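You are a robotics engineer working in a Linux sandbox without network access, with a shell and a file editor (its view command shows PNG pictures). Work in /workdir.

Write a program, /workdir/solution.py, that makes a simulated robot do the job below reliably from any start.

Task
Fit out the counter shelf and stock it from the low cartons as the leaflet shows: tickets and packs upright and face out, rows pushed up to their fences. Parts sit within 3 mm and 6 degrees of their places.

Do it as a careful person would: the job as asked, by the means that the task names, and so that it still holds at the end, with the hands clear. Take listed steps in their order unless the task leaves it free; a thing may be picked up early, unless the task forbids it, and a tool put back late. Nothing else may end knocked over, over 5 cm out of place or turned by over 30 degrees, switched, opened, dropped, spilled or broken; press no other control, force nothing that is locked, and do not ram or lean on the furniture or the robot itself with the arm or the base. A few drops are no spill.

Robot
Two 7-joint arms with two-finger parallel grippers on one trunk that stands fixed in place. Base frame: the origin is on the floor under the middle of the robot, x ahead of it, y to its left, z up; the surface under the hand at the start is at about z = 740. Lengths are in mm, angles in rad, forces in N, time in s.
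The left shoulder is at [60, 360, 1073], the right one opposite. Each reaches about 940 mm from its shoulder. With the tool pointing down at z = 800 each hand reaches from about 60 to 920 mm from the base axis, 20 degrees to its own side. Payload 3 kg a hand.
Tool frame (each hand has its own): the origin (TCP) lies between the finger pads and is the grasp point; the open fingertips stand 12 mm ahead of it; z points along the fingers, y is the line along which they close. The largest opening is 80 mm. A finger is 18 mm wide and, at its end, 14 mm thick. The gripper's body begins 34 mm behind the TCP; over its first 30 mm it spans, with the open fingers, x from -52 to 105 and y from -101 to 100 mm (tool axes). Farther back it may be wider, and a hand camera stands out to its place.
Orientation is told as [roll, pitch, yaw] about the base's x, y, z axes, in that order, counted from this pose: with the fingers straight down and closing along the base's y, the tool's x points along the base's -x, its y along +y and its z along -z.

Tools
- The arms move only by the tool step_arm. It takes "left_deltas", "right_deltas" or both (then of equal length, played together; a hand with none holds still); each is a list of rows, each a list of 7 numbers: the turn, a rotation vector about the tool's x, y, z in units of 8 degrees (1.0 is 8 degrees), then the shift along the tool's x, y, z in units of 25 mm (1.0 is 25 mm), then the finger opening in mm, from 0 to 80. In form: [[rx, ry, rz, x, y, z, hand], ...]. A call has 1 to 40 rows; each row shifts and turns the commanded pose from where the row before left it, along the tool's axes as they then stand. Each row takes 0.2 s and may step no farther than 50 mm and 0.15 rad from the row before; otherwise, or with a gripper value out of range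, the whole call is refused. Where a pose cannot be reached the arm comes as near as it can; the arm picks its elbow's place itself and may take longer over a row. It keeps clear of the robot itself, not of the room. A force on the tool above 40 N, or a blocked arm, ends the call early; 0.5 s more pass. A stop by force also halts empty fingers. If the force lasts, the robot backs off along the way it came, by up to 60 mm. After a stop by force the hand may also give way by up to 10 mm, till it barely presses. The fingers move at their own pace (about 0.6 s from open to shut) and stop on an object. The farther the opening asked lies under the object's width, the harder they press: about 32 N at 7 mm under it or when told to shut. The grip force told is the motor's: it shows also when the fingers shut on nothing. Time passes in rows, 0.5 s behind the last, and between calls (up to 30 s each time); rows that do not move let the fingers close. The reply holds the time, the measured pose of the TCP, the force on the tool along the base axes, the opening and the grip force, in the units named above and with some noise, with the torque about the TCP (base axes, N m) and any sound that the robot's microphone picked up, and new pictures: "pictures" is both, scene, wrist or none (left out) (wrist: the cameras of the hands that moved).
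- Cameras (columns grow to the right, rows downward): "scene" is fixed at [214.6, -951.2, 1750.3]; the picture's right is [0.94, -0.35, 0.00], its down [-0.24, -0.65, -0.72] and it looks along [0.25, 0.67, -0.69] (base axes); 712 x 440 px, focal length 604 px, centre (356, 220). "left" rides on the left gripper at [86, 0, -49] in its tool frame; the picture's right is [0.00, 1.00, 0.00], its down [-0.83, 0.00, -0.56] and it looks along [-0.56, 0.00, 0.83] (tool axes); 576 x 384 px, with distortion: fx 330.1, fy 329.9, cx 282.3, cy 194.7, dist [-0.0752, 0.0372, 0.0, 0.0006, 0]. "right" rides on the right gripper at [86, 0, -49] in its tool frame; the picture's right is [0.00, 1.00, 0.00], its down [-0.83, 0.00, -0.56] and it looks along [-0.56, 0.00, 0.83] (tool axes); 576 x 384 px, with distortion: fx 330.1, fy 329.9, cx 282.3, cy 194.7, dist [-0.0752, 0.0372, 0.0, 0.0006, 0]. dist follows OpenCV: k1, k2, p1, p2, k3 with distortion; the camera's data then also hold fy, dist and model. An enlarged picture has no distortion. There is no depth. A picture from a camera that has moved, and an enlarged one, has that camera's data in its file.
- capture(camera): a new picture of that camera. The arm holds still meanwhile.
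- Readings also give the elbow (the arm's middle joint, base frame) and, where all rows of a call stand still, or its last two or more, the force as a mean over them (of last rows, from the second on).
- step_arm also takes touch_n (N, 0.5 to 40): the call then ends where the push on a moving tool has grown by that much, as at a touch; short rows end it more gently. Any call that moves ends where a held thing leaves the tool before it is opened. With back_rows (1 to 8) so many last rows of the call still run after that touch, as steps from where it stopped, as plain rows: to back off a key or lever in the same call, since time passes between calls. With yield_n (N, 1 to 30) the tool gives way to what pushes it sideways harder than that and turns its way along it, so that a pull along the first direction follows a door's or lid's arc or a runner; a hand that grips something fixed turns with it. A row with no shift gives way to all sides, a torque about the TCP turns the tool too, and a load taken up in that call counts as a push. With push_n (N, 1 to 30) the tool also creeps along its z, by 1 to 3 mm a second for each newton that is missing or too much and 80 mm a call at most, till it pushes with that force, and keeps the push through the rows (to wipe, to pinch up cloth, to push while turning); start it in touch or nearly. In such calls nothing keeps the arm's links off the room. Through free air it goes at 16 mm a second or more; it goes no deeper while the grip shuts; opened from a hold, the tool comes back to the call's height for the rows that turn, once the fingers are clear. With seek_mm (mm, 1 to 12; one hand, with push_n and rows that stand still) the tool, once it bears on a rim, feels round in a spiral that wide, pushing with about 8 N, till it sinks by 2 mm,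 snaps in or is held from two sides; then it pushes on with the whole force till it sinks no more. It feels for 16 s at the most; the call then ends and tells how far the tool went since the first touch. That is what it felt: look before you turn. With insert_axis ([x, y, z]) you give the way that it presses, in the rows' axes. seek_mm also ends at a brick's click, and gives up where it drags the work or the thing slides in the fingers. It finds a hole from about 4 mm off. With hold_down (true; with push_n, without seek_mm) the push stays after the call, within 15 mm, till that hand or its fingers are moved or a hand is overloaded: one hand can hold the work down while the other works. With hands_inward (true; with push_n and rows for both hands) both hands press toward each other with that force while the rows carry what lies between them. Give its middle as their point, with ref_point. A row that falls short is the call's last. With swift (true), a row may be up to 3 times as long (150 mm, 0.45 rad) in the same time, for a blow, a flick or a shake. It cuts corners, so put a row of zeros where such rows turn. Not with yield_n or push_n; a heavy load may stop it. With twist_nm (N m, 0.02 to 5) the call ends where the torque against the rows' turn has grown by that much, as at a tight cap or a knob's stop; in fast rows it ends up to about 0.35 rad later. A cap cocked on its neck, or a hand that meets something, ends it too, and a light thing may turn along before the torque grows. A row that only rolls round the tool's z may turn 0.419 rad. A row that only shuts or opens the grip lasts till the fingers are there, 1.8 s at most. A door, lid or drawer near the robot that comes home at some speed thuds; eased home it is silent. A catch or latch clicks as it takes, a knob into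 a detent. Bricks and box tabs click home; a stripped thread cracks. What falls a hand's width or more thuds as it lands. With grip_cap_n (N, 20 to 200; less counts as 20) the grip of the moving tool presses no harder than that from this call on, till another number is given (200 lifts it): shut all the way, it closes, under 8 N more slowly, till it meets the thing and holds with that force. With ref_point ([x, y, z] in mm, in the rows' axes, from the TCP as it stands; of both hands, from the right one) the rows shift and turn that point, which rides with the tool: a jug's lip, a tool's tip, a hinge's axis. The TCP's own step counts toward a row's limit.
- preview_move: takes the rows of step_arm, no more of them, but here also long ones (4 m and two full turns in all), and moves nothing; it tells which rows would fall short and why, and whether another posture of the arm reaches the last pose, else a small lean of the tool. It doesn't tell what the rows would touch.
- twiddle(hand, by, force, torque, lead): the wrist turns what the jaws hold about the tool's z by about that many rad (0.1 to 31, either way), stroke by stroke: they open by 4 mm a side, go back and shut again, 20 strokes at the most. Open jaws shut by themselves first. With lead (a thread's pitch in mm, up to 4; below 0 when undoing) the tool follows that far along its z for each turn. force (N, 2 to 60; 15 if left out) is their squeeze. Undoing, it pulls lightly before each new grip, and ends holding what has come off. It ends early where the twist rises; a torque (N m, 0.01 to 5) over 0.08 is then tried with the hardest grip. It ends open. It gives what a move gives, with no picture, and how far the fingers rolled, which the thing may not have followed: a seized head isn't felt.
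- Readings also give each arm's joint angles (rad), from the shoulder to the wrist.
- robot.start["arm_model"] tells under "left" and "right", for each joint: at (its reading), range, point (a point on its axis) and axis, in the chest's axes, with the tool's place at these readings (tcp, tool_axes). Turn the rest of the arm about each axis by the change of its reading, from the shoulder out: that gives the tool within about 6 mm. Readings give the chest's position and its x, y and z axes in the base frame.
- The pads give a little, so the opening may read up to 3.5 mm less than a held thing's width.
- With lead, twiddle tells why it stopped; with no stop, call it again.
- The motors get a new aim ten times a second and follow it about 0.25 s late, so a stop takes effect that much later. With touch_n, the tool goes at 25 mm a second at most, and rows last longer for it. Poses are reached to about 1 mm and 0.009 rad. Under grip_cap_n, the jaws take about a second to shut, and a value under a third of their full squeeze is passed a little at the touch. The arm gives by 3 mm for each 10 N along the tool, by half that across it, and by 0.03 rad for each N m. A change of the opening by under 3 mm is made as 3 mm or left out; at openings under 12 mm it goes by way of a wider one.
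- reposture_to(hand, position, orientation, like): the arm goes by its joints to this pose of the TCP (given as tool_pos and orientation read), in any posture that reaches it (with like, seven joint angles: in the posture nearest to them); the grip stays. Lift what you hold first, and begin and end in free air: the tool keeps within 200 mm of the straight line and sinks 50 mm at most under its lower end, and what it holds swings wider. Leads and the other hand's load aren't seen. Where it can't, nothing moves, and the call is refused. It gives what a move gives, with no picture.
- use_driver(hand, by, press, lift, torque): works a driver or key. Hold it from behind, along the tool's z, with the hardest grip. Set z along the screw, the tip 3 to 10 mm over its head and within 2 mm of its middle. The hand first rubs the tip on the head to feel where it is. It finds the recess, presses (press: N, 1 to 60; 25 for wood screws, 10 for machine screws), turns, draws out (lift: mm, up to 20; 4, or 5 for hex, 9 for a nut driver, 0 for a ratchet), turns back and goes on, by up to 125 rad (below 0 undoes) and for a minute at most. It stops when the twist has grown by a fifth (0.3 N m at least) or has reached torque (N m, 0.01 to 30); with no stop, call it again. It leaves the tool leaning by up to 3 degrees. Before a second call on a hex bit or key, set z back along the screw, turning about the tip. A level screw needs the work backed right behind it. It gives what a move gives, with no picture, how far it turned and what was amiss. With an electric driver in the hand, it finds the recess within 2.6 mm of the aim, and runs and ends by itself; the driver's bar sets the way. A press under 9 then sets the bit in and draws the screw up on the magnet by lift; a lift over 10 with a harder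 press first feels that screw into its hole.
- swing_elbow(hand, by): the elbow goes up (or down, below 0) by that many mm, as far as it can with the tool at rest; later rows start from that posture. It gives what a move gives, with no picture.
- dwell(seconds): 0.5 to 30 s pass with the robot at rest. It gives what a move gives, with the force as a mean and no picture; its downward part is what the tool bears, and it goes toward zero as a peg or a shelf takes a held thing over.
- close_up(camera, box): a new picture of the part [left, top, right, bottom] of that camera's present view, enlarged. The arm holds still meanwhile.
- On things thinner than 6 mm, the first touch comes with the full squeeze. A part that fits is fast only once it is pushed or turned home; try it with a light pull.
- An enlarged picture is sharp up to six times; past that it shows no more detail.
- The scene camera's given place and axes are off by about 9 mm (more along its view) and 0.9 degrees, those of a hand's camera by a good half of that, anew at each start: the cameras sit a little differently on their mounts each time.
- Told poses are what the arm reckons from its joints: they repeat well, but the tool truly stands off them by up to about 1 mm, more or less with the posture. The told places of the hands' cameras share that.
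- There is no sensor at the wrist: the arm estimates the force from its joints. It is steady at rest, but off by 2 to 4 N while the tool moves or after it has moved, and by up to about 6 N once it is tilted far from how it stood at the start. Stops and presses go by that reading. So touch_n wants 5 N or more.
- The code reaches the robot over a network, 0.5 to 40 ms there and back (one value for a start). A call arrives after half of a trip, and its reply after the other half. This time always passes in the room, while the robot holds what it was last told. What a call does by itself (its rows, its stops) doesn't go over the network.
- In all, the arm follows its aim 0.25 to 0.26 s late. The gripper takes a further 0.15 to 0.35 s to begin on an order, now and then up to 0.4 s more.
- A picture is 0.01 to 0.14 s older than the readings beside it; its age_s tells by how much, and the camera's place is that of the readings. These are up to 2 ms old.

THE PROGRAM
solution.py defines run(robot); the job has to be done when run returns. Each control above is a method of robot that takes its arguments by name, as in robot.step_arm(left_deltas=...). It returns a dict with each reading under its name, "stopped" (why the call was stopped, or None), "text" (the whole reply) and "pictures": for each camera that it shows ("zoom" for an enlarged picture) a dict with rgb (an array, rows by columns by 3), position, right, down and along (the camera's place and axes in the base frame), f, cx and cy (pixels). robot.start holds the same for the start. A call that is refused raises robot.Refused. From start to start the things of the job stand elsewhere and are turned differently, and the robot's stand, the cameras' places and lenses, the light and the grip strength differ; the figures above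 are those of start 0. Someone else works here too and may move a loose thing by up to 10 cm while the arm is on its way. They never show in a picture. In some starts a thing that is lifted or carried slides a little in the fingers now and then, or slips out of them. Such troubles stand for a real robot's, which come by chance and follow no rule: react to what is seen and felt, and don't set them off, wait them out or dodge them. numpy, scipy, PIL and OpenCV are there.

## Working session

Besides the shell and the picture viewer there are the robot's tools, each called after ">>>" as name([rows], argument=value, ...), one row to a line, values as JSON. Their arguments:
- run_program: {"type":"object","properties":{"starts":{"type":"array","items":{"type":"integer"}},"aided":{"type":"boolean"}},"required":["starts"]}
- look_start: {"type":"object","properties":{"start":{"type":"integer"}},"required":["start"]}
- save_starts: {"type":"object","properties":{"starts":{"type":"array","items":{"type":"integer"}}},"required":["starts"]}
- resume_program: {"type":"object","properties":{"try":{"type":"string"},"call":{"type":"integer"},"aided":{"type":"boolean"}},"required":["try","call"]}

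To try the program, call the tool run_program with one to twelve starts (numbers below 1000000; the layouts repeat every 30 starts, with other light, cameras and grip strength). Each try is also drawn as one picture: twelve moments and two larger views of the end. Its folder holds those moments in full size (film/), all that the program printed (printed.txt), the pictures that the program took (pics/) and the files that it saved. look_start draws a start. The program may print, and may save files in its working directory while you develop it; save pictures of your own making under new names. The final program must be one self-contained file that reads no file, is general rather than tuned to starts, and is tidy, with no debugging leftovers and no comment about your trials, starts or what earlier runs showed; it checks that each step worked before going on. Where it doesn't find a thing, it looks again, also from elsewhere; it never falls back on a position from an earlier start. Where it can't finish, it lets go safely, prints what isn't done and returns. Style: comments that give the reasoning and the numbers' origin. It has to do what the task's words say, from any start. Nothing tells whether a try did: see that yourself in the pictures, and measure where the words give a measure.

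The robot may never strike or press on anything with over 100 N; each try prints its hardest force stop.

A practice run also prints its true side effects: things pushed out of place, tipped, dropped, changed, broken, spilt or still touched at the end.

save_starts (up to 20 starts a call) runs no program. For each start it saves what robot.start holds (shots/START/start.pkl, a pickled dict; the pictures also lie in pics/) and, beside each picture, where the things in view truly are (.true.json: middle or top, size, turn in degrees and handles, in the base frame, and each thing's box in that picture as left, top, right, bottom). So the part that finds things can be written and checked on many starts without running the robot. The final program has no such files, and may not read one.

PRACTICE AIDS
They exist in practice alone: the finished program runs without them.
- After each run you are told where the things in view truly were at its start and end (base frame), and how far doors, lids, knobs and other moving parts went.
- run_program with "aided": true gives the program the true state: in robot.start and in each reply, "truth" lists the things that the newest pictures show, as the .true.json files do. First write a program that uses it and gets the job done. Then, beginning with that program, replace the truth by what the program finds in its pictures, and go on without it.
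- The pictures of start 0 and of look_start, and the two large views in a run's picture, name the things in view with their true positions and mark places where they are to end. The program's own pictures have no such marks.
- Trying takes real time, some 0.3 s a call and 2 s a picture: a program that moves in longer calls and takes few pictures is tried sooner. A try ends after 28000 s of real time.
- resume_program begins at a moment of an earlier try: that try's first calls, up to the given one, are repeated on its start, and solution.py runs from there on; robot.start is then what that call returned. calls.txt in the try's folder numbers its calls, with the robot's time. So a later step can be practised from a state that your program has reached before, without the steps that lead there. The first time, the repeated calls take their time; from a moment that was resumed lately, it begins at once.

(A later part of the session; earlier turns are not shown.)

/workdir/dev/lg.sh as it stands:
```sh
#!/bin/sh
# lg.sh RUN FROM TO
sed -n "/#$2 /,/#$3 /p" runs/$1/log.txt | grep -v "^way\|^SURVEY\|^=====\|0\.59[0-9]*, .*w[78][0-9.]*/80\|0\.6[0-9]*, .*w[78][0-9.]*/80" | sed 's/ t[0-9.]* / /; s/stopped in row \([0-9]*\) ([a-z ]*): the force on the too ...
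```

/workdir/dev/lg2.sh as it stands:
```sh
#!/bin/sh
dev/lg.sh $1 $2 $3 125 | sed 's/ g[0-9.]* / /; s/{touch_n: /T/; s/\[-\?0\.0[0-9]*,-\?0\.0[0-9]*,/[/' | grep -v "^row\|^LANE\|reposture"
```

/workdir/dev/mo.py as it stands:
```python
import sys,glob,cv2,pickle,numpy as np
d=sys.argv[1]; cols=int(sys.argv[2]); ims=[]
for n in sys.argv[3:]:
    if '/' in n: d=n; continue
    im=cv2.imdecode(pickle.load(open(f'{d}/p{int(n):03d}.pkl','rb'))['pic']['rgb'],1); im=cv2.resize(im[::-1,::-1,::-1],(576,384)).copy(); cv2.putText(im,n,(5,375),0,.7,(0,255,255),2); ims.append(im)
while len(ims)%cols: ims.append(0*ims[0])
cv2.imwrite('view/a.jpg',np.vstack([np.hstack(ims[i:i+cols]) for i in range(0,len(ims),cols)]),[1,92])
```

>>> run_program(starts=[84,85,86,87], aided=true)

```text
start 84: the program ran to its end; ended at 442 s after 214 calls; force stops 0; side effects: none; picture: runs/060_start84/film.png
truly, at the start (base frame, mm): lane divider middle [365.0, 116.0, 774.0], turned -95.0 degrees; lane divider middle [348.0, -84.0, 774.0], turned -95.0 degrees; lane divider middle [396.0, 113.0, 774.0], turned -95.0 degrees; lane divider middle [379.0, -86.0, 774.0], turned -95.0 degrees; long front fence middle [338.0, 167.0, 767.0], turned -95.0 degrees; blue price ticket middle [284.0, -103.0, 771.0], turned -95.0 degrees; short front fence middle [326.0, 19.0, 767.0], turned -95.0 degrees; yellow price ticket middle [306.0, 146.0, 771.0], turned -95.0 degrees; long front fence middle [313.0, -130.0, 767.0], turned -95.0 degrees; purple price ticket middle [295.0, 21.0, 771.0], turned -95.0 degrees; lavender wipes pack middle [358.0, 369.0, 787.0], turned -92.0 degrees; pocket wipes pack middle [421.0, 365.0, 777.0], turned -96.0 degrees; travel wipes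 pack middle [484.0, 361.0, 776.0], turned -93.0 degrees; lavender wipes pack middle [546.0, 357.0, 787.0], turned 85.0 degrees; pocket wipes pack middle [609.0, 353.0, 777.0], turned -92.0 degrees; travel wipes pack middle [355.0, -324.0, 776.0], turned -96.0 degrees
truly, at the end (base frame, mm): lane divider middle [542.0, 204.0, 784.0], turned 0.0 degrees; lane divider middle [541.0, -56.0, 784.0], turned -180.0 degrees; lane divider middle [541.0, 56.0, 784.0], turned 0.0 degrees; lane divider middle [373.0, -168.0, 751.0], turned -98.0 degrees; long front fence middle [330.0, 167.0, 767.0], turned -98.0 degrees; blue price ticket middle [259.0, -99.0, 771.0], turned -98.0 degrees; short front fence middle [308.0, 20.0, 767.0], turned -98.0 degrees; yellow price ticket middle [296.0, 148.0, 771.0], turned -98.0 degrees; long front fence middle [285.0, -128.0, 768.0], turned -98.0 degrees; purple price ticket middle [277.0, 24.0, 771.0], turned -98.0 degrees; pocket wipes pack middle [421.0, 365.0, 777.0], turned -96.0 degrees; travel wipes pack middle [484.0, 361.0, 776.0], turned -93.0 degrees; lavender wipes pack middle [546.0, 357.0, 787.0], turned 85.0 degrees; pocket wipes pack middle [609.0, 353.0, 777.0], turned -92.0 degrees; travel wipes pack middle [355.0, -329.0, 776.0], turned -96.0 degrees; lavender wipes pack middle [418.0, -332.0, 787.0], turned -99.0 degrees

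 99 divider drop; L114:t110 L129:t111 L144:t111 L163:t109 L184:t109 L207:t108FAILED it has fallen and could not be stood up

start 85: the program ran to its end; ended at 949 s after 459 calls; force stops 0; side effects: none; picture: runs/060_start85/film.png
truly, at the start (base frame, mm): lane divider middle [458.0, 95.0, 774.0], turned -88.0 degrees; lane divider middle [465.0, -104.0, 774.0], turned -88.0 degrees; lane divider middle [489.0, 97.0, 774.0], turned -88.0 degrees; lane divider middle [496.0, -103.0, 774.0], turned -88.0 degrees; long front fence middle [425.0, 143.0, 767.0], turned -88.0 degrees; blue price ticket middle [404.0, -132.0, 771.0], turned -88.0 degrees; short front fence middle [431.0, -6.0, 767.0], turned -88.0 degrees; yellow price ticket middle [395.0, 118.0, 771.0], turned -88.0 degrees; long front fence middle [436.0, -154.0, 767.0], turned -88.0 degrees; purple price ticket middle [400.0, -7.0, 771.0], turned -88.0 degrees; lavender wipes pack middle [540.0, 329.0, 787.0], turned -88.0 degrees; pocket wipes pack middle [603.0, 329.0, 777.0], turned -92.0 degrees; travel wipes pack middle [666.0, 330.0, 776.0], turned -89.0 degrees; lavender wipes pack middle [729.0, 330.0, 787.0], turned 89.0 degrees; pocket wipes pack middle [792.0, 330.0, 777.0], turned -88.0 degrees; travel wipes pack middle [553.0, -342.0, 776.0], turned -86.0 degrees
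truly, at the end (base frame, mm): lane divider middle [641.0, 56.0, 784.0], turned 0.0 degrees; lane divider middle [643.0, -204.0, 784.0], turned -180.0 degrees; lane divider middle [642.0, 204.0, 784.0], turned 0.0 degrees; lane divider middle [643.0, -56.0, 784.0], turned 180.0 degrees; long front fence middle [565.0, 131.0, 777.0], turned -90.0 degrees; blue price ticket middle [398.0, -135.0, 771.0], turned -89.0 degrees; short front fence middle [565.0, 0.0, 778.0], turned -90.0 degrees; yellow price ticket middle [394.0, 117.0, 771.0], turned -89.0 degrees; long front fence middle [565.0, -129.0, 777.0], turned -90.0 degrees; purple price ticket middle [397.0, -8.0, 771.0], turned -89.0 degrees; lavender wipes pack middle [540.0, 329.0, 787.0], turned -88.0 degrees; pocket wipes pack middle [603.0, 329.0, 777.0], turned -92.0 degrees; travel wipes pack middle [666.0, 330.0, 776.0], turned -89.0 degrees; lavender wipes pack middle [729.0, 330.0, 787.0], turned 89.0 degrees; pocket wipes pack middle [792.0, 330.0, 777.0], turned -88.0 degrees; travel wipes pack middle [553.0, -342.0, 776.0], turned -86.0 degrees

 118 long fence drop; L133:t48
 181 short fence drop; L194:t90
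 252 long fence drop; L271:t90
 332 blue ticket drop; L345:t90
 387 blue ticket it slipped out of the fingers; L400:t90 450 it did not go into its slot;
 458 blue ticket it was put back;FAILED it did not go into its slot

start 86: the program ran to its end; ended at 247 s after 130 calls; force stops 0; side effects: none; picture: runs/060_start86/film.png
truly, at the start (base frame, mm): lane divider middle [401.0, 102.0, 774.0], turned -90.0 degrees; lane divider middle [401.0, -98.0, 774.0], turned -90.0 degrees; lane divider middle [432.0, 102.0, 774.0], turned -90.0 degrees; lane divider middle [432.0, -98.0, 774.0], turned -90.0 degrees; long front fence middle [370.0, 151.0, 767.0], turned -90.0 degrees; blue price ticket middle [339.0, -123.0, 771.0], turned -90.0 degrees; short front fence middle [370.0, 2.0, 767.0], turned -90.0 degrees; yellow price ticket middle [339.0, 127.0, 771.0], turned -90.0 degrees; long front fence middle [370.0, -147.0, 767.0], turned -90.0 degrees; purple price ticket middle [339.0, 2.0, 771.0], turned -90.0 degrees; lavender wipes pack middle [366.0, 341.0, 787.0], turned -90.0 degrees; pocket wipes pack middle [429.0, 340.0, 777.0], turned -93.0 degrees; travel wipes pack middle [492.0, 338.0, 776.0], turned -90.0 degrees; lavender wipes pack middle [555.0, 337.0, 787.0], turned 88.0 degrees; pocket wipes pack middle [618.0, 336.0, 777.0], turned -89.0 degrees; travel wipes pack middle [390.0, -330.0, 776.0], turned -87.0 degrees
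truly, at the end (base frame, mm): lane divider middle [399.0, 73.0, 784.0], turned -90.0 degrees; lane divider middle [371.0, -100.0, 774.0], turned -90.0 degrees; lane divider middle [403.0, 100.0, 774.0], turned -90.0 degrees; lane divider middle [402.0, -100.0, 774.0], turned -90.0 degrees; long front fence middle [342.0, 149.0, 767.0], turned -90.0 degrees; blue price ticket middle [309.0, -125.0, 771.0], turned -90.0 degrees; short front fence middle [342.0, 0.0, 767.0], turned -90.0 degrees; yellow price ticket middle [311.0, 124.0, 771.0], turned -90.0 degrees; long front fence middle [341.0, -149.0, 767.0], turned -90.0 degrees; purple price ticket middle [311.0, 0.0, 771.0], turned -90.0 degrees; lavender wipes pack middle [366.0, 341.0, 787.0], turned -90.0 degrees; pocket wipes pack middle [429.0, 340.0, 777.0], turned -93.0 degrees; travel wipes pack middle [492.0, 338.0, 776.0], turned -90.0 degrees; lavender wipes pack middle [555.0, 337.0, 787.0], turned 88.0 degrees; pocket wipes pack middle [618.0, 336.0, 777.0], turned -89.0 degrees; travel wipes pack middle [390.0, -330.0, 776.0], turned -87.0 degrees

 42 divider drop; L57:t35
 62 divider the fingers did not close on it;
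 69 divider the fingers did not get round it; L80:t35 L94:t4?
 99 divider the fingers did not close on it; L118:t4?
 129 divider the fingers did not close on it;FAILED the fingers did not close on it

start 87: the program ran to its end; ended at 609 s after 314 calls; force stops 0; side effects: none; picture: runs/060_start87/film.png
truly, at the start (base frame, mm): lane divider middle [335.0, 163.0, 774.0], turned -90.0 degrees; lane divider middle [336.0, -37.0, 774.0], turned -90.0 degrees; lane divider middle [366.0, 163.0, 774.0], turned -90.0 degrees; lane divider middle [367.0, -37.0, 774.0], turned -90.0 degrees; long front fence middle [304.0, 212.0, 767.0], turned -90.0 degrees; blue price ticket middle [275.0, -62.0, 771.0], turned -90.0 degrees; short front fence middle [305.0, 63.0, 767.0], turned -90.0 degrees; yellow price ticket middle [273.0, 188.0, 771.0], turned -90.0 degrees; long front fence middle [306.0, -86.0, 767.0], turned -90.0 degrees; purple price ticket middle [274.0, 63.0, 771.0], turned -90.0 degrees; lavender wipes pack middle [388.0, 399.0, 787.0], turned -89.0 degrees; pocket wipes pack middle [451.0, 399.0, 777.0], turned -92.0 degrees; travel wipes pack middle [514.0, 399.0, 776.0], turned -89.0 degrees; lavender wipes pack middle [577.0, 399.0, 787.0], turned 89.0 degrees; pocket wipes pack middle [640.0, 398.0, 777.0], turned -88.0 degrees; travel wipes pack middle [356.0, -276.0, 776.0], turned -95.0 degrees
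truly, at the end (base frame, mm): lane divider middle [543.0, 106.0, 784.0], turned 0.0 degrees; lane divider middle [542.0, -6.0, 784.0], turned 180.0 degrees; lane divider middle [542.0, 254.0, 784.0], turned 0.0 degrees; lane divider middle [541.0, -154.0, 784.0], turned 180.0 degrees; long front fence middle [465.0, 181.0, 777.0], turned -90.0 degrees; blue price ticket middle [271.0, -60.0, 771.0], turned -90.0 degrees; short front fence middle [300.0, 47.0, 757.0], turned -90.0 degrees; yellow price ticket middle [274.0, 190.0, 771.0], turned -90.0 degrees; long front fence middle [303.0, -85.0, 767.0], turned -90.0 degrees; purple price ticket middle [275.0, 66.0, 771.0], turned -90.0 degrees; lavender wipes pack middle [388.0, 399.0, 787.0], turned -89.0 degrees; pocket wipes pack middle [451.0, 399.0, 777.0], turned -92.0 degrees; travel wipes pack middle [514.0, 399.0, 776.0], turned -89.0 degrees; lavender wipes pack middle [577.0, 399.0, 787.0], turned 89.0 degrees; pocket wipes pack middle [640.0, 398.0, 777.0], turned -88.0 degrees; travel wipes pack middle [356.0, -276.0, 776.0], turned -95.0 degrees

 42 divider drop;
 137 long fence drop; L156:t90
 215 short fence drop; L234:t90 L255:t90 264 the fingers did not get round it; L284:t90 L305:t90 312 the fingers did not get round it;FAILED it has fallen and could not be stood up
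```

```bash
cd /workdir; dev/lg2.sh 060_start86 36 100 | cut -c1-135 | grep -v "^placed\|^HELD"; python3 dev/mo.py runs/060_start86 3 36 49 72 >/dev/null; cp view/a.jpg view/b.jpg; python3 dev/mo.py runs/060_start84 3 106 155 199 >/dev/null; python3 -c "
import cv2,numpy as np
cv2.imwrite('view/a.jpg',np.vstack([cv2.imread('view/b.jpg'),cv2.imread('view/a.jpg')]))"; dev/lg2.sh 060_start84 97 185 | cut -c1-135 | grep -v "^placed\|^HELD"
```

```text
see divider 36 0.49 [401.68 101.2  802.  ] -0.1 err [ 0.68 -0.8   0.  ] yaw 0.0 tilt 0
#37 l n7 [401.4,117.3,856.6] [-1.576] F[-1.4,1.2,-1.9] w12.9/13  
#38 l n2 [400.6,116.3,786.5] [-1.578] F[-0.9,1.1,-1.2] w12.9/13 T8} 
#39 l n2 [400.7,116.4,786.6] [-1.574] F[0.8,1.3,-1.2] w3.8/0 {grip_cap_n: 200} 
#40 l n4 [401.2,116.0,801.7] [-1.576] F[0.2,0.5,-2.6] w3.8/0  
#41 l n3 [400.4,116.1,852.8] [-1.578] F[0.2,0.5,-1.7] w3.8/0  
#42 l n3 [400.5,116.0,852.9] [-1.578] F[-0.1,0.4,-1.8] w11.9/12  
ASTRAY drop
#43 l n4 [401.0,116.1,899.0] [-1.578] F[-1.6,2.3,-1.0] w11.9/12  
see divider 45 0.2 [401.96  90.1  802.  ] -0.3 err [-14.04 -11.9   -2.  ] yaw 0.0 tilt 35
see divider 47 0.18 [401.76  87.87 802.  ] -0.4 err [-14.24 -14.13  -2.  ] yaw 0.0 tilt 35
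  L57 0.66/0.00 [419 101 779] [ 0  0 39] err [ 3 -1  3] y0 t35
#58 l n8 [432.5,101.1,847.4] [-1.58] F[-2.2,1.9,-1.1] w21.7/22  
#59 l n1 [431.7,102.6,812.9] [-1.571] F[-1.3,-0.2,-1.2] w21.7/22 T7} 
#60 l n5 [434.1,101.4,804.0] [-1.572] F[-0.7,1.2,-1.3] w21.7/22 T5.5} 
#61 l n26 [401.2,101.8,803.2] [-1.572] F[-0.4,1.3,-1.1] w21.3/22 T8} TOUCH26
#62 l n2 [401.2,101.9,803.2] [-1.572] F[1.7,0.7,-1.3] w0.0/0 {grip_cap_n: 200} 
ASTRAY the fingers did not close on it
#63 l n9 [401.4,101.9,900.0] [-1.574] F[-1.2,1.1,-1.4] w3.8/4  
see divider 65 0.48 [437.17 101.15 802.  ] -0.1 err [ 2.17 -0.85  0.  ] yaw 0.0 tilt 5
see divider 67 0.45 [437.16 101.34 802.  ] -0.1 err [ 2.16 -0.66  0.  ] yaw 0.0 tilt 5
#68 l n7 [436.1,117.6,856.6] [-1.569] F[-0.8,-0.2,-1.9] w13.3/13  
#69 l n2 [435.6,116.3,802.5] [-1.571] F[0.0,-0.2,2.2] w14.3/13 T8} TOUCH2
ASTRAY the fingers did not get round it
#70 l n9 [436.5,116.7,898.9] [-1.569] F[-0.2,2.2,-3.0] w13.3/14  
  L80 0.59/0.00 [422 101 778] [179   0 -39] err [ 3 -1  2] y-1 t35
#81 l n8 [443.8,192.4,834.9] [-1.591] F[-0.8,0.5,-1.1] w22.0/22  
#82 l n1 [442.9,192.1,798.5] [-1.585] F[0.1,1.5,-1.0] w22.0/22 T7} 
#83 l n5 [443.3,193.2,790.7] [-1.586] F[-2.0,0.7,-1.7] w22.0/22 T5.5} 
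#84 l n16 [442.2,160.0,790.7] [-1.585] F[0.6,0.9,-1.1] w22.0/22 T8} 
  L94 0.57/0.31 [421  72 779] [179   0 -37] err [-16 -30   5] y-1 t4
#95 l n8 [432.8,72.7,849.2] [-1.586] F[-0.7,2.1,-1.0] w21.7/22  
#96 l n1 [434.1,73.0,813.6] [-1.586] F[0.1,1.4,-1.1] w21.7/22 T7} 
#97 l n5 [433.8,73.5,803.6] [-1.585] F[-0.2,0.7,-0.5] w21.7/22 T5.5} 
#98 l n17 [403.9,73.6,799.0] [-1.59] F[1.6,0.6,-1.9] w22.0/22 T8} 
#99 l n2 [403.7,73.5,799.4] [-1.58] F[-0.8,0.4,-0.1] w15.7/0 {grip_cap_n: 200} 
ASTRAY the fingers did not close on it
#100 l n9 [402.8,74.0,898.0] [-1.59] F[-1.8,1.4,-1.8] w19.6/20  
#97 r n4 [377.1,-101.2,803.5] [1.485] F[-0.2,-0.4,0.0] w3.8/0  
#98 r n3 [376.6,-101.3,854.0] [1.489] F[-0.5,0.0,0.5] w3.8/0  
#99 r n3 [376.5,-100.9,854.2] [1.489] F[-0.4,-0.3,0.6] w12.2/12  
ASTRAY drop
#100 r n4 [377.3,-101.5,900.6] [1.487] F[-0.2,-1.0,0.9] w12.2/12  
see divider 102 0.29 [379.44 -77.7  802.  ] -2.4 err [-22.56  12.3   22.  ] yaw -2.0 tilt 110
see divider 104 0.29 [379.19 -75.89 802.  ] -2.3 err [-22.81  14.11  22.  ] yaw -2.0 tilt 110
#105 r n1 [375.9,-39.1,910.2] [-0.007,0.588,1.567] F[0.5,-0.7,2.3] w80.0/80  
  L114 0.61/0.00 [403 -90 753] [ -3   0 -68] err [1 0 1] y-2 t110
#115 r n18 [403.0,-89.8,871.0] [-0.045] F[0.6,-0.6,2.0] w37.4/37  
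#116 r n3 [403.1,-91.0,777.1] [-0.053] F[-0.2,-1.4,3.4] w37.4/37 T7} 
#117 r n13 [402.8,-90.8,769.8] [-0.054] F[-0.1,-0.9,2.0] w37.4/37 T5.5} TOUCH6
#118 r n9 [389.2,-110.9,771.1] [-0.086] F[2.6,2.6,3.0] w37.4/37 {push_n: 5} 
#119 r n6 [388.0,-111.0,789.7] [-0.086] F[0.8,-0.7,0.3] w37.4/37  
  L129 0.78/0.00 [ 393 -110  752] [ -6   0 -67] err [0 0 0] y-6 t111
#130 r n19 [393.0,-109.8,870.8] [-0.108] F[-0.9,-0.6,0.1] w37.1/37  
#131 r n3 [392.3,-110.2,776.4] [-0.1] F[-0.1,-1.2,3.2] w37.1/37 T7} 
#132 r n13 [392.8,-110.1,769.8] [-0.1] F[-0.3,-0.5,0.6] w37.1/37 T5.5} TOUCH6
#133 r n4 [383.4,-110.4,770.1] [-0.089] F[2.0,0.2,5.6] w37.1/37 {push_n: 5} 
#134 r n6 [382.5,-110.6,787.9] [-0.089] F[-0.8,-0.6,0.2] w37.1/37  
  L144 0.79/0.23 [ 385 -110  752] [ -7   0 -67] err [1 0 0] y-7 t111
#145 r n19 [384.6,-110.3,871.0] [-0.12] F[0.2,1.3,0.8] w37.1/37  
#146 r n3 [384.7,-110.2,775.9] [-0.121] F[-1.4,0.6,1.0] w37.1/37 T7} 
#147 r n13 [385.4,-110.3,769.2] [-0.121] F[1.4,-0.5,1.9] w37.1/37 T5.5} TOUCH6
#148 r n7 [385.5,-129.9,768.5] [-0.089] F[0.8,1.6,4.9] w37.1/37 {push_n: 5} 
#149 r n6 [384.8,-130.5,787.7] [-0.089] F[-0.5,0.8,-0.2] w37.1/37  
see divider 151 0.29 [ 365.4  -107.33  802.  ] -5.8 err [-19.6   22.67  23.  ] yaw -6.0 tilt 109
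see divider 153 0.28 [ 362.84 -111.85  802.  ] -6.0 err [-22.16  18.15  23.  ] yaw -6.0 tilt 109
  L163 0.84/0.21 [ 385 -129  752] [ -6   0 111] err [0 1 1] y-6 t109
#164 r n19 [385.2,-129.0,871.3] [-0.119] F[-0.5,-0.9,0.5] w36.8/37  
#165 r n3 [384.5,-129.2,776.7] [-0.108] F[-0.2,-1.0,1.2] w36.8/37 T7} 
#166 r n13 [385.2,-129.0,768.7] [-0.108] F[-0.6,0.6,1.9] w36.8/37 T5.5} TOUCH6
#167 r n7 [384.7,-148.8,768.1] [-0.086] F[0.6,1.9,4.9] w36.8/37 {push_n: 5} 
#168 r n6 [384.3,-149.3,785.8] [-0.086] F[-1.0,-0.7,0.4] w36.8/37  
see divider 170 0.13 [ 367.24 -104.65  802.  ] -7.1 err [-15.76  45.35  23.  ] yaw -7.0 tilt 109
see divider 172 0.29 [ 362.37 -127.46  802.  ] -6.9 err [-20.63  22.54  23.  ] yaw -7.0 tilt 109
see divider 174 0.29 [ 360.99 -131.89  802.  ] -6.9 err [-22.01  18.11  23.  ] yaw -7.0 tilt 109
  L184 0.85/0.00 [ 384 -149  751] [ -7   0 -69] err [1 1 0] y-7 t109
#185 r n19 [383.7,-149.0,870.2] [-0.119] F[-0.5,-0.7,2.0] w37.8/37  
```

View /workdir/view/a.jpg

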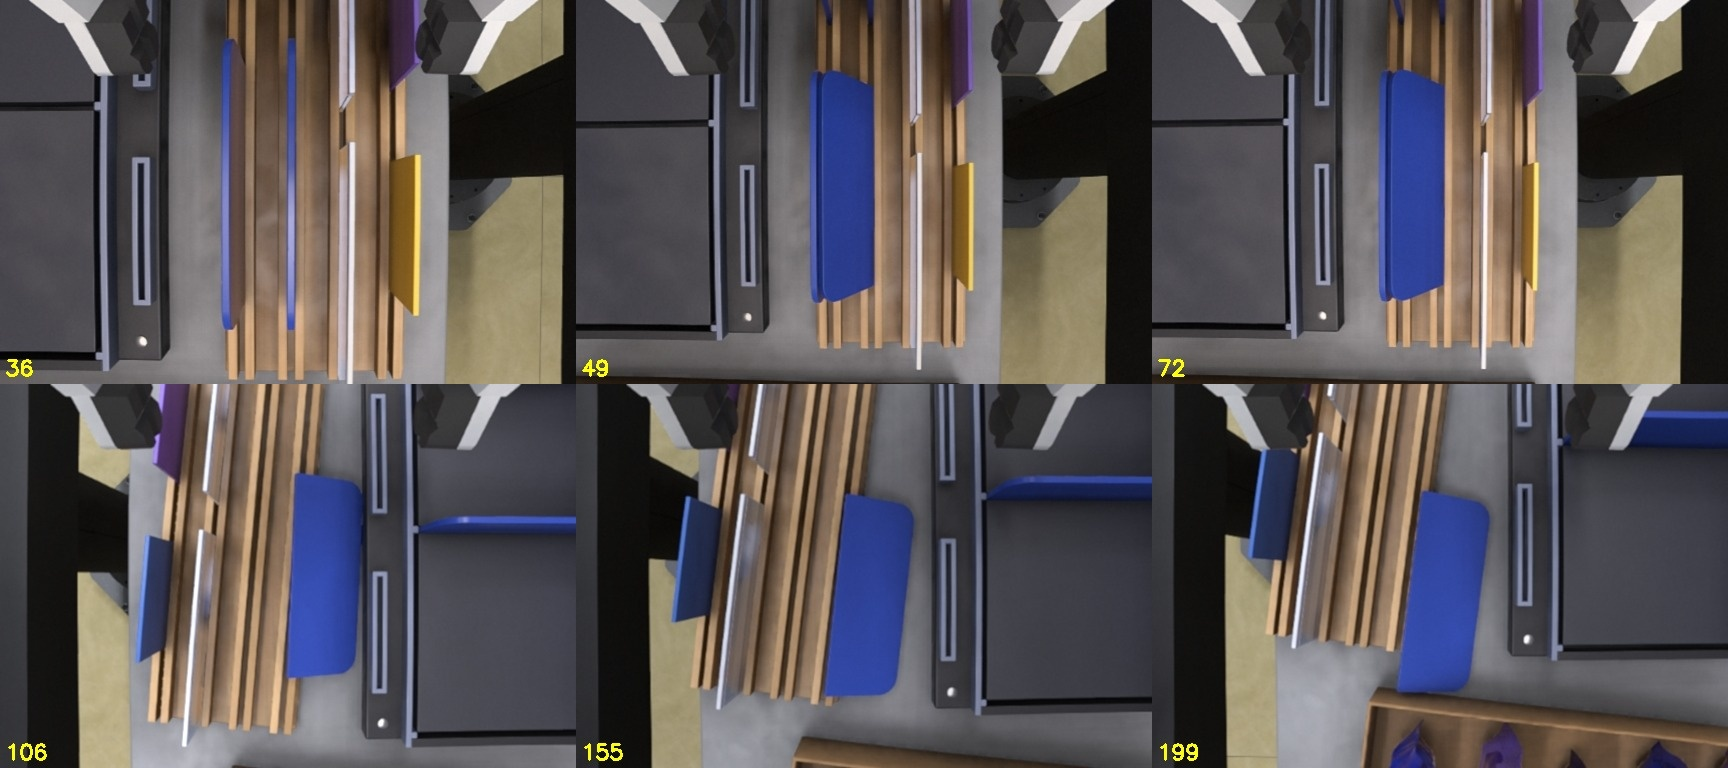

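```bash
cd /workdir && dev/lg2.sh 060_start87 234 313 | cut -c1-135 | grep -v "^placed\|^HELD\|^see\|w80"; echo; dev/lg2.sh 060_start85 400 450 | cut -c1-150 | grep -v "w80\|w20"; python3 dev/mo.py runs/060_start87 3 226 247 297 >/dev/null; cp view/a.jpg view/b.jpg; ls runs/060_start85/p4[0-5]*
```

```text
  L234 0.70/0.00 [309  64 754] [ 2  0 70] err [ 0 -1 -3] y1 t90
#235 l n18 [308.6,64.0,869.4] [0.033] F[-1.3,-0.9,0.2] w26.0/26  
#236 l n2 [309.4,64.2,781.1] [0.033] F[-1.0,-1.5,0.1] w26.0/26 T7} 
#237 l n14 [309.2,64.4,771.6] [0.033] F[-1.5,-0.3,-0.6] w26.0/26 T5.5} TOUCH7
#238 l n4 [300.8,64.2,771.5] [-0.007] F[1.3,-2.2,4.3] w26.0/26 {push_n: 5} 
#239 l n6 [299.2,64.5,789.2] [-0.007] F[-0.5,-0.8,-0.4] w26.0/26  
  L255 0.92/0.00 [302  64 756] [-2 -1 91] err [ 1  0 -1] y-1 t90
#256 l n18 [399.7,620.0,1050.9] [-0.804] F[-1.1,-0.9,-0.8] w79.6/80  
#258 r n18 [301.6,64.4,873.3] [-0.031] F[0.8,-0.4,-0.8] w26.0/26  
#259 r n2 [302.0,63.3,783.9] [-0.03] F[1.4,0.1,1.7] w26.0/26 T7} 
#260 r n13 [301.9,63.6,771.2] [-0.031] F[0.8,0.7,1.1] w26.0/26 T5.5} TOUCH8
#261 r n2 [302.2,63.3,840.9] [-0.033] F[0.3,0.3,0.1] w26.0/26  
#262 r n14 [300.9,34.8,828.3] [1.541] F[-0.6,-0.1,-0.8] w51.2/51  
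#263 r n2 [300.7,35.0,808.6] [1.54] F[-0.8,-1.3,1.1] w51.2/51 T7} TOUCH2
#264 r n21 [300.8,34.9,808.6] [1.54] F[-0.9,-1.3,0.4] w51.2/51 T5.5} TOUCH2
TROUBLE the fingers did not get round it
#265 r n8 [300.7,34.8,901.8] [1.54] F[-0.3,-1.5,-0.5] w51.2/51  
TROUBLE it has fallen and could not be stood up
#266 r n1 [300.8,34.9,901.7] [1.54] F[-0.2,-1.4,-0.5] w51.2/51  
#267 r n18 [400.4,-619.4,1054.1] [0.801] F[0.2,-1.6,-0.8] w51.2/51  
  L284 0.81/0.00 [301  64 754] [-1  0 78] err [ 0  0 -3] y-1 t90
#285 l n18 [301.3,64.0,870.4] [-0.026] F[-1.5,-1.1,-0.9] w26.4/26  
#286 l n2 [299.9,64.0,781.2] [-0.019] F[-0.9,-1.4,-0.1] w26.4/26 T7} 
#287 l n13 [300.8,63.7,771.6] [-0.019] F[-0.9,-0.5,1.4] w26.4/26 T5.5} TOUCH7
#288 l n7 [300.4,43.5,771.5] [-0.002] F[-2.2,1.4,4.8] w26.4/26 {push_n: 5} 
#289 l n6 [300.2,44.2,790.2] [0.0] F[-1.1,-0.1,0.1] w26.4/26  
  L305 0.77/0.00 [301  47 757] [ 2  1 87] err [ 1 -1  0] y0 t90
#306 l n18 [300.6,46.2,869.6] [0.04] F[-1.6,-0.4,-0.2] w26.4/26  
#307 l n2 [300.1,45.6,782.8] [0.039] F[-1.2,-0.3,-0.3] w26.4/26 T7} 
#308 l n13 [299.4,46.2,771.6] [0.039] F[-0.7,0.4,0.7] w26.4/26 T5.5} TOUCH7
#309 l n2 [300.0,46.3,841.1] [0.038] F[-1.5,-0.4,-0.4] w26.4/26  
#310 l n14 [298.1,71.1,829.4] [-1.526] F[-0.8,-0.7,-0.8] w51.2/51  
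#311 l n2 [299.0,70.4,809.2] [-1.524] F[-0.8,-0.6,2.0] w51.2/51 T7} TOUCH2
#312 l n21 [298.9,71.1,808.8] [-1.524] F[-0.9,-1.8,-0.4] w51.2/51 T5.5} TOUCH2
TROUBLE the fingers did not get round it
#313 l n8 [298.7,71.9,900.7] [-1.524] F[-0.8,-0.8,0.4] w51.2/51  

  L400 1.03/0.00 [ 419 -149  757] [ 1  0 87] err [0 0 0] y0 t90
#401 r n18 [418.9,-147.9,870.6] [0.014] F[0.8,1.7,1.6] w19.8/20  
#402 r n2 [419.6,-148.6,783.3] [0.014] F[-0.2,0.9,3.2] w19.8/20 T7} 
#403 r n13 [419.0,-148.2,771.5] [0.014] F[0.6,3.1,2.5] w19.8/20 T5.5} TOUCH8
#404 r n2 [419.0,-149.0,840.7] [0.014] F[0.0,0.4,1.7] w19.8/20  
#405 r n14 [420.2,-173.5,829.3] [1.583] F[2.2,-0.2,1.7] w58.7/59  
#406 r n2 [419.6,-175.3,778.0] [1.581] F[2.4,1.0,0.8] w58.7/59 T7} 
#407 r n5 [419.7,-173.1,769.5] [1.581] F[2.7,1.7,-0.6] w58.7/59 T5.5} 
#408 r n2 [419.6,-173.2,769.5] [1.581] F[2.7,1.7,-0.6] w50.2/0 {grip_cap_n: 20} 
#409 r n24 [405.4,-26.1,989.5] [0.789,0.005,-0.002] F[4.9,2.5,0.4] w50.2/0  
#410 l n25 [458.8,27.0,1025.4] [0.786,0.0,-3.14] F[-1.1,-0.6,1.1] w24.0/24  
#411 l n2 [455.9,-9.6,989.8] [0.786,0.0,-3.138] F[-0.8,-0.8,1.7] w24.0/24 T6} 
#412 l n2 [455.8,-9.7,989.8] [0.786,0.0,-3.14] F[-1.1,-1.1,2.1] w3.1/0 {grip_cap_n: 200} 
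#413 r n2 [405.5,-26.5,989.6] [0.789,0.005,-0.002] F[2.6,2.1,1.8] w62.0/62  
#414 r n4 [365.6,-118.0,1081.3] [0.79,0.003,-0.004] F[2.6,1.3,4.5] w62.0/62  
#415 r n14 [401.1,-619.1,1051.7] [0.801] F[1.9,0.0,1.5] w62.0/62  
#417 l n1 [456.0,-9.5,989.8] [0.786,0.0,-3.138] F[-0.3,-0.3,1.6] w3.1/0  
#418 l n18 [393.0,-108.1,863.8] [-1.545] F[-1.9,-0.1,0.9] w3.1/0  
#419 l n3 [392.9,-108.3,796.4] [-1.546] F[-2.3,-0.2,1.2] w3.1/0 T7} 
#420 l n10 [393.7,-108.5,783.9] [-1.541] F[0.9,-0.8,2.5] w3.1/0 T5.5} TOUCH9
touch [ 0.36 -0.43  2.21]
#421 l n2 [393.8,-108.5,783.9] [-1.54] F[0.8,-0.8,2.2] w12.1/12  
#422 l n7 [393.0,-108.3,826.0] [-1.54] F[-0.1,0.9,1.2] w12.1/12  
#423 l n21 [398.9,621.5,1049.3] [-0.799] F[-0.4,1.2,0.4] w12.1/12  
see blue ticket 426 0.83 [ 393.69 -134.18  796.26] 1.7 err [-0.31 -0.18 -0.24] yaw 2.0 tilt 0
placed 428 0.84 [-0.1   0.02  0.  ] err [-0.4  -0.16 -0.24] yaw 2.0 tilt 0
placed 430 0.73 [0.02 0.16 0.  ] err [-0.29 -0.02 -0.24] yaw 2.0 tilt 0
GAUGE blue ticket -0.1 -0.3
see blue ticket 434 0.66 [ 394.81 -135.5   795.94] 1.6 err [ 0.81 -1.5  -0.56] yaw 2.0 tilt 0
#435 l n7 [395.1,-134.6,850.9] [-1.546] F[-0.5,-0.5,1.3] w11.4/12  
#436 l n2 [394.4,-133.6,781.1] [-1.546] F[1.0,-1.4,1.9] w11.4/12 T8} 
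#437 l n2 [394.4,-133.6,781.0] [-1.547] F[0.1,0.3,2.7] w3.1/0 {grip_cap_n: 200} 
#438 l n4 [394.3,-133.5,796.2] [-1.547] F[-0.2,1.1,1.5] w3.1/0  
#439 l n4 [445.7,-132.9,810.5] [-1.538] F[-2.0,1.4,-0.5] w3.1/0  
#440 l n3 [445.0,-132.6,863.4] [-1.538] F[0.8,0.8,1.6] w3.1/0  
#441 l n14 [542.2,130.7,862.8] [-1.576] F[0.4,-1.0,1.3] w3.1/0  
#442 l n1 [540.3,130.1,819.4] [-1.57] F[0.8,-0.3,3.3] w3.1/0 T8} 
#443 l n1 [540.3,130.0,819.6] [-1.569] F[0.8,-0.3,3.4] w3.1/0 {pictures: wrist} 
HELD carried 443 blue ticket [-0.34  1.1  -7.65] tilt 0
#444 l n2 [539.7,129.9,808.4] [-1.57] F[-0.2,1.2,2.7] w3.1/0 T7} 
#445 l n10 [540.6,130.7,799.7] [-1.569] F[0.1,-0.1,0.4] w3.1/0 T5.5} TOUCH8
touch [0.53 0.4  6.19]
#446 l n3 [538.6,130.6,800.0] [-1.571] F[1.6,-0.9,0.5] w3.1/0 {push_n: 8,seek_mm: 3} the left tool went si
SEEK [-1.47  0.3   6.49] stopped in row 3 (left hand): it sank and bears again,or is held from two sides
#447 l n2 [538.9,130.6,802.5] [-1.569] F[2.5,-0.3,0.3] w3.1/0 T7} 
#448 l n7 [539.4,131.0,799.9] [-1.569] F[2.6,1.4,0.6] w3.1/0 T5.5} TOUCH4
touch [0.8  0.4  6.39]
#449 l n3 [541.6,130.2,799.5] [-1.588] F[-7.9,-2.7,11.2] w3.1/0 {push_n: 8,seek_mm: 3} the left tool went si
SEEK [ 1.53 -0.1   5.99] None
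#450 l n1 [540.6,131.0,799.7] [-1.585] F[-0.4,-1.8,-1.0] w3.1/0  
runs/060_start85/p400.pkl
runs/060_start85/p426.pkl
runs/060_start85/p428.pkl
runs/060_start85/p430.pkl
runs/060_start85/p434.pkl
runs/060_start85/p443.pkl
```

View /workdir/view/b.jpg

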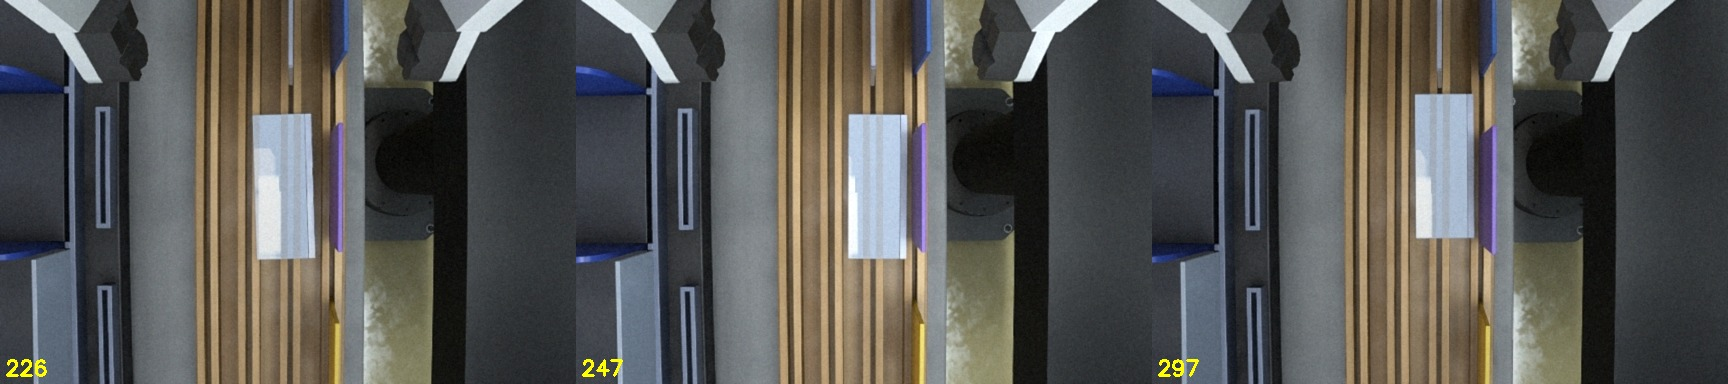

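```bash
cd /workdir && grep SURVEY runs/060_start87/log.txt | head -30; grep -h "SURVEY.*True" runs/04[89]*/log.txt runs/060*/log.txt | grep -v pack | python3 -c "
import sys,re,numpy as np
for l in sys.stdin:
    m=re.findall(r'\[([^\]]*)\]',l)
    if len(m)>1:
        e=np.array(m[1].split(),float)
        if np.abs(e[:2]).max()>5: print(l.strip())
"; grep -h "^SEEK" runs/0[456]*/log.txt | cut -c1-90
```

```text
SURVEY divider True [336.99 -34.74 774.  ] [0.99 2.26 0.  ]
SURVEY divider True [368.12 -39.07 774.  ] [ 1.12 -2.07  0.  ]
SURVEY divider True [366.67 163.88 774.  ] [0.67 0.88 0.  ]
SURVEY divider True [336.54 159.24 774.  ] [ 1.54 -3.76  0.  ]
SURVEY long fence True [304.26 211.53 767.5 ] [ 0.26 -0.47  0.5 ]
SURVEY long fence True [306.13 -87.09 767.5 ] [ 0.13 -1.09  0.5 ]
SURVEY long fence False [305.06  80.41 767.5 ] [   1.06 -131.59    0.5 ]
SURVEY long fence False [440.69 286.16 767.5 ] [136.69  74.16   0.5 ]
SURVEY short fence True [305.14  62.84 767.5 ] [ 0.14 -0.16  0.5 ]
SURVEY short fence False [304.42 193.47 767.5 ] [ -0.58 130.47   0.5 ]
SURVEY short fence False [306.03 -68.38 767.5 ] [   1.03 -131.38    0.5 ]
SURVEY blue ticket True [275.   -61.92 771.5 ] [-0.    0.08  0.5 ]
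SURVEY blue ticket False [336.68 192.6  771.5 ] [ 61.68 254.6    0.5 ]
SURVEY blue ticket False [367.9 192.6 771.5] [ 92.9 254.6   0.5]
SURVEY blue ticket False [368.51  -5.89 771.5 ] [93.51 56.11  0.5 ]
SURVEY blue ticket False [367.38 130.7  771.5 ] [ 92.38 192.7    0.5 ]
SURVEY blue ticket False [336.07 130.25 771.5 ] [ 61.07 192.25   0.5 ]
SURVEY blue ticket False [336.8   -8.78 771.5 ] [61.8  53.22  0.5 ]
SURVEY blue ticket False [368.77 -69.82 771.5 ] [93.77 -7.82  0.5 ]
SURVEY yellow ticket True [273.73 187.19 771.5 ] [ 0.73 -0.81  0.5 ]
SURVEY purple ticket True [274.17  62.77 771.5 ] [ 0.17 -0.23  0.5 ]
SURVEY divider True [ 401.23 -106.61  774.  ] [ 0.23 -8.61  0.  ]
SEEK [-1.48 -0.29 -2.18] None
SEEK [ 0.5  -3.34  8.73] None
SEEK [ 1.1  -5.74  8.93] None
SEEK [ 3.4  -0.34  8.93] None
SEEK [ 3.4  -3.24  9.03] None
SEEK [0.36 1.36 1.53] stopped in row 3 (right hand): it sank and bears again, or is held f
SEEK [-3.   -0.45  1.94] stopped in row 3 (left hand): it sank and bears again, or is held
SEEK [-0.79 -0.12 -0.16] stopped in row 3 (left hand): it sank and bears again, or is held
SEEK [-0.66 -0.56  0.11] None
SEEK [ 0.66 -3.42  0.13] None
SEEK [-1.51 -0.26 -2.28] None
SEEK [ 0.1  -3.09 -0.49] None
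SEEK [-0.2   1.03  2.15] stopped in row 3 (left hand): it sank and bears again, or is held
SEEK [-0.69 -0.47  0.46] None
SEEK [-0.48 -0.65  1.43] stopped in row 3 (right hand): it sank and bears again, or is hel
SEEK [-0.53 -0.12  0.04] stopped in row 3 (left hand): it sank and bears again, or is held
SEEK [ 1.19 -1.85  2.15] stopped in row 3 (right hand): it sank and bears again, or is hel
SEEK [-2.02 -0.84  6.97] stopped in row 3 (left hand): it sank and bears again, or is held
SEEK [-1.31 -0.94 -0.77] stopped in row 3 (left hand): it sank and bears again, or is held
SEEK [ 2.95 -0.66  1.07] None
SEEK [-3.82  0.1   9.17] stopped in row 3 (left hand): it sank and bears again, or is held
SEEK [ 3.17 -0.55 27.25] None
SEEK [-1.59  0.32 -2.93] stopped in row 3 (right hand): it sank and bears again, or is hel
SEEK [3.26 0.44 5.51] None
SEEK [2.43 0.68 1.11] None
SEEK [-0.09 -0.72  2.07] stopped in row 3 (right hand): it sank and bears again, or is hel
SEEK [-6.19  4.56 14.37] None
SEEK [-8.19  2.26 13.87] None
SEEK [-0.44 -0.91  7.69] stopped in row 3 (left hand): it sank and bears again, or is held
SEEK [ 0.26 -5.61  6.39] stopped in row 3 (left hand): it sank and bears again, or is held
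SEEK [-0.89 -1.16  5.82] stopped in row 3 (left hand): it sank and bears again, or is held
SEEK [-0.49 -4.56  6.22] stopped in row 3 (left hand): it sank and bears again, or is held
SEEK [ 0.42 -1.14 -0.76] stopped in row 3 (left hand): it sank and bears again, or is held
SEEK [-0.12 -1.12 -0.17] stopped in row 3 (left hand): it sank and bears again, or is held
SEEK [-0.27 -1.34 -0.23] stopped in row 3 (left hand): it sank and bears again, or is held
SEEK [0.2  0.98 1.61] stopped in row 3 (right hand): it sank and bears again, or is held f
SEEK [-1.13  0.72  0.51] stopped in row 3 (right hand): it sank and bears again, or is hel
SEEK [-0.46  0.15 -0.16] stopped in row 3 (left hand): it sank and bears again, or is held
SEEK [-0.17 -0.84  0.74] stopped in row 3 (right hand): it sank and bears again, or is hel
SEEK [-0.17 -1.03  0.33] stopped in row 3 (right hand): it sank and bears again, or is hel
SEEK [-0.05 -0.57 -0.18] None
SEEK [-0.54  0.05 -0.49] stopped in row 3 (left hand): it sank and bears again, or is held
SEEK [0.09 1.33 0.13] stopped in row 3 (left hand): it sank and bears again, or is held fr
SEEK [ 2.01 -0.94 -0.51] stopped in row 3 (left hand): it sank and bears again, or is held
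SEEK [-0.29  0.51 -0.73] stopped in row 3 (left hand): it sank and bears again, or is held
SEEK [ 0.45 -0.23  2.33] stopped in row 3 (left hand): it sank and bears again, or is held
SEEK [0.63 0.11 0.28] stopped in row 3 (right hand): it sank and bears again, or is held f
SEEK [-1.47  0.3   6.49] stopped in row 3 (left hand): it sank and bears again, or is held
SEEK [ 1.53 -0.1   5.99] None
SEEK [ 4.2  -0.43  7.71] None
SEEK [-0.02  2.5  -2.08] stopped in row 3 (right hand): it sank and bears again, or is hel
```

```bash
cd /workdir; grep -H "left the tool" runs/*/log.txt | sed 's/runs\///; s/\/log.txt://; s/ F\[.*stopped in row/ row/; s/(.*//' | cut -c1-110; python3 -c "import mujoco" 2>&1 | tail -1;  python3 -c "import pybullet" 2>&1 | tail -1
```

```text
009_start4   #157 t213.6 r n7 [440.0, -130.2, 833.2] [0.0, -0.002, 1.571] row 7 
010_start4   #14 t222.3 r n5 [441.0, -131.6, 880.2] [0.002, -0.003, 1.571] row 5 
012_start4   #7 t221.4 l n2 [388.5, 331.5, 843.2] [0.003, 0.0, -1.323] row 1 
012_start4   #38 t269.0 l n2 [450.0, 343.3, 823.0] [-0.005, 0.002, -1.382] row 2 
012_start4   #69 t317.2 l n2 [511.6, 357.5, 821.4] [-0.001, 0.002, -1.332] row 2 
015_start16   #105 t203.2 l n8 [343.1, 200.1, 872.2] [0.002, -0.005, -1.517] row 3 
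015_start16TROUBLE the left arm was stopped: stopped in row 3 
017_start11   #240 t427.3 l n10 [642.9, 59.3, 925.3] [0.005, -0.003, -1.566] row 3 
017_start11TROUBLE the left arm was stopped: stopped in row 3 
017_start62   #52 t94.8 l n16 [436.8, 266.8, 886.2] [-0.002, -0.002, -1.466] row 3 
017_start62TROUBLE the left arm was stopped: stopped in row 3 
017_start62   #457 t832.2 l n29 [613.9, 464.9, 948.4] [0.0, -0.007, 1.306] row 6 
017_start62TROUBLE the left arm was stopped: stopped in row 6 
021_start4   #365 t685.0 l n4 [355.0, -326.7, 894.3] [0.002, 0.0, -1.564] row 4 
024_start67   #490 t946.1 r n4 [533.7, -231.0, 884.1] [-0.002, 0.0, -1.511] row 3 
024_start68   #339 t660.7 l n8 [379.7, 121.4, 862.8] [0.005, -0.004, -1.608] row 7 
024_start71   #390 t797.2 l n4 [714.2, 507.6, 905.2] [0.003, 0.002, -1.33] row 4 
024_start73   #268 t554.7 l n3 [401.2, 282.9, 864.4] [0.002, -0.002, -1.627] row 3 
024_start73   #527 t979.8 l n5 [519.8, 488.9, 909.0] [-0.004, 0.003, -1.678] row 5 
046_start66   #638 t1303.1 r n25 [330.4, 132.2, 802.1] [-0.089, 0.002, 1.531] row 2 
046_start69   #41 t84.5 l n3 [462.9, 169.6, 857.7] [-0.035, -0.002, -1.573] row 3 
046_start69   #469 t886.3 l n12 [515.1, 114.8, 862.6] [-0.004, -0.002, -1.564] row 9 
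046_start69   #512 t967.7 l n12 [509.6, 99.8, 863.5] [-0.001, -0.004, -1.569] row 9 
047_start73   #88 t169.9 l n12 [621.6, 206.3, 869.4] [-0.002, -0.002, 0.005] row 12 
048_start77   #234 t449.1 r n3 [445.3, 71.5, 861.7] [0.007, -0.004, 1.585] row 3 
049_start83   #42 t89.7 l n12 [483.8, 163.7, 868.0] [-0.009, 0.003, -1.234] row 3 
054_start77   #367 t740.3 r n4 [682.8, -285.6, 889.1] [0.435, -0.005, 1.52] row 4 
060_start85   #387 t760.7 l n14 [447.3, -130.0, 862.9] [0.002, -0.005, -1.547] row 1 
ModuleNotFoundError: No module named 'pybullet'
```

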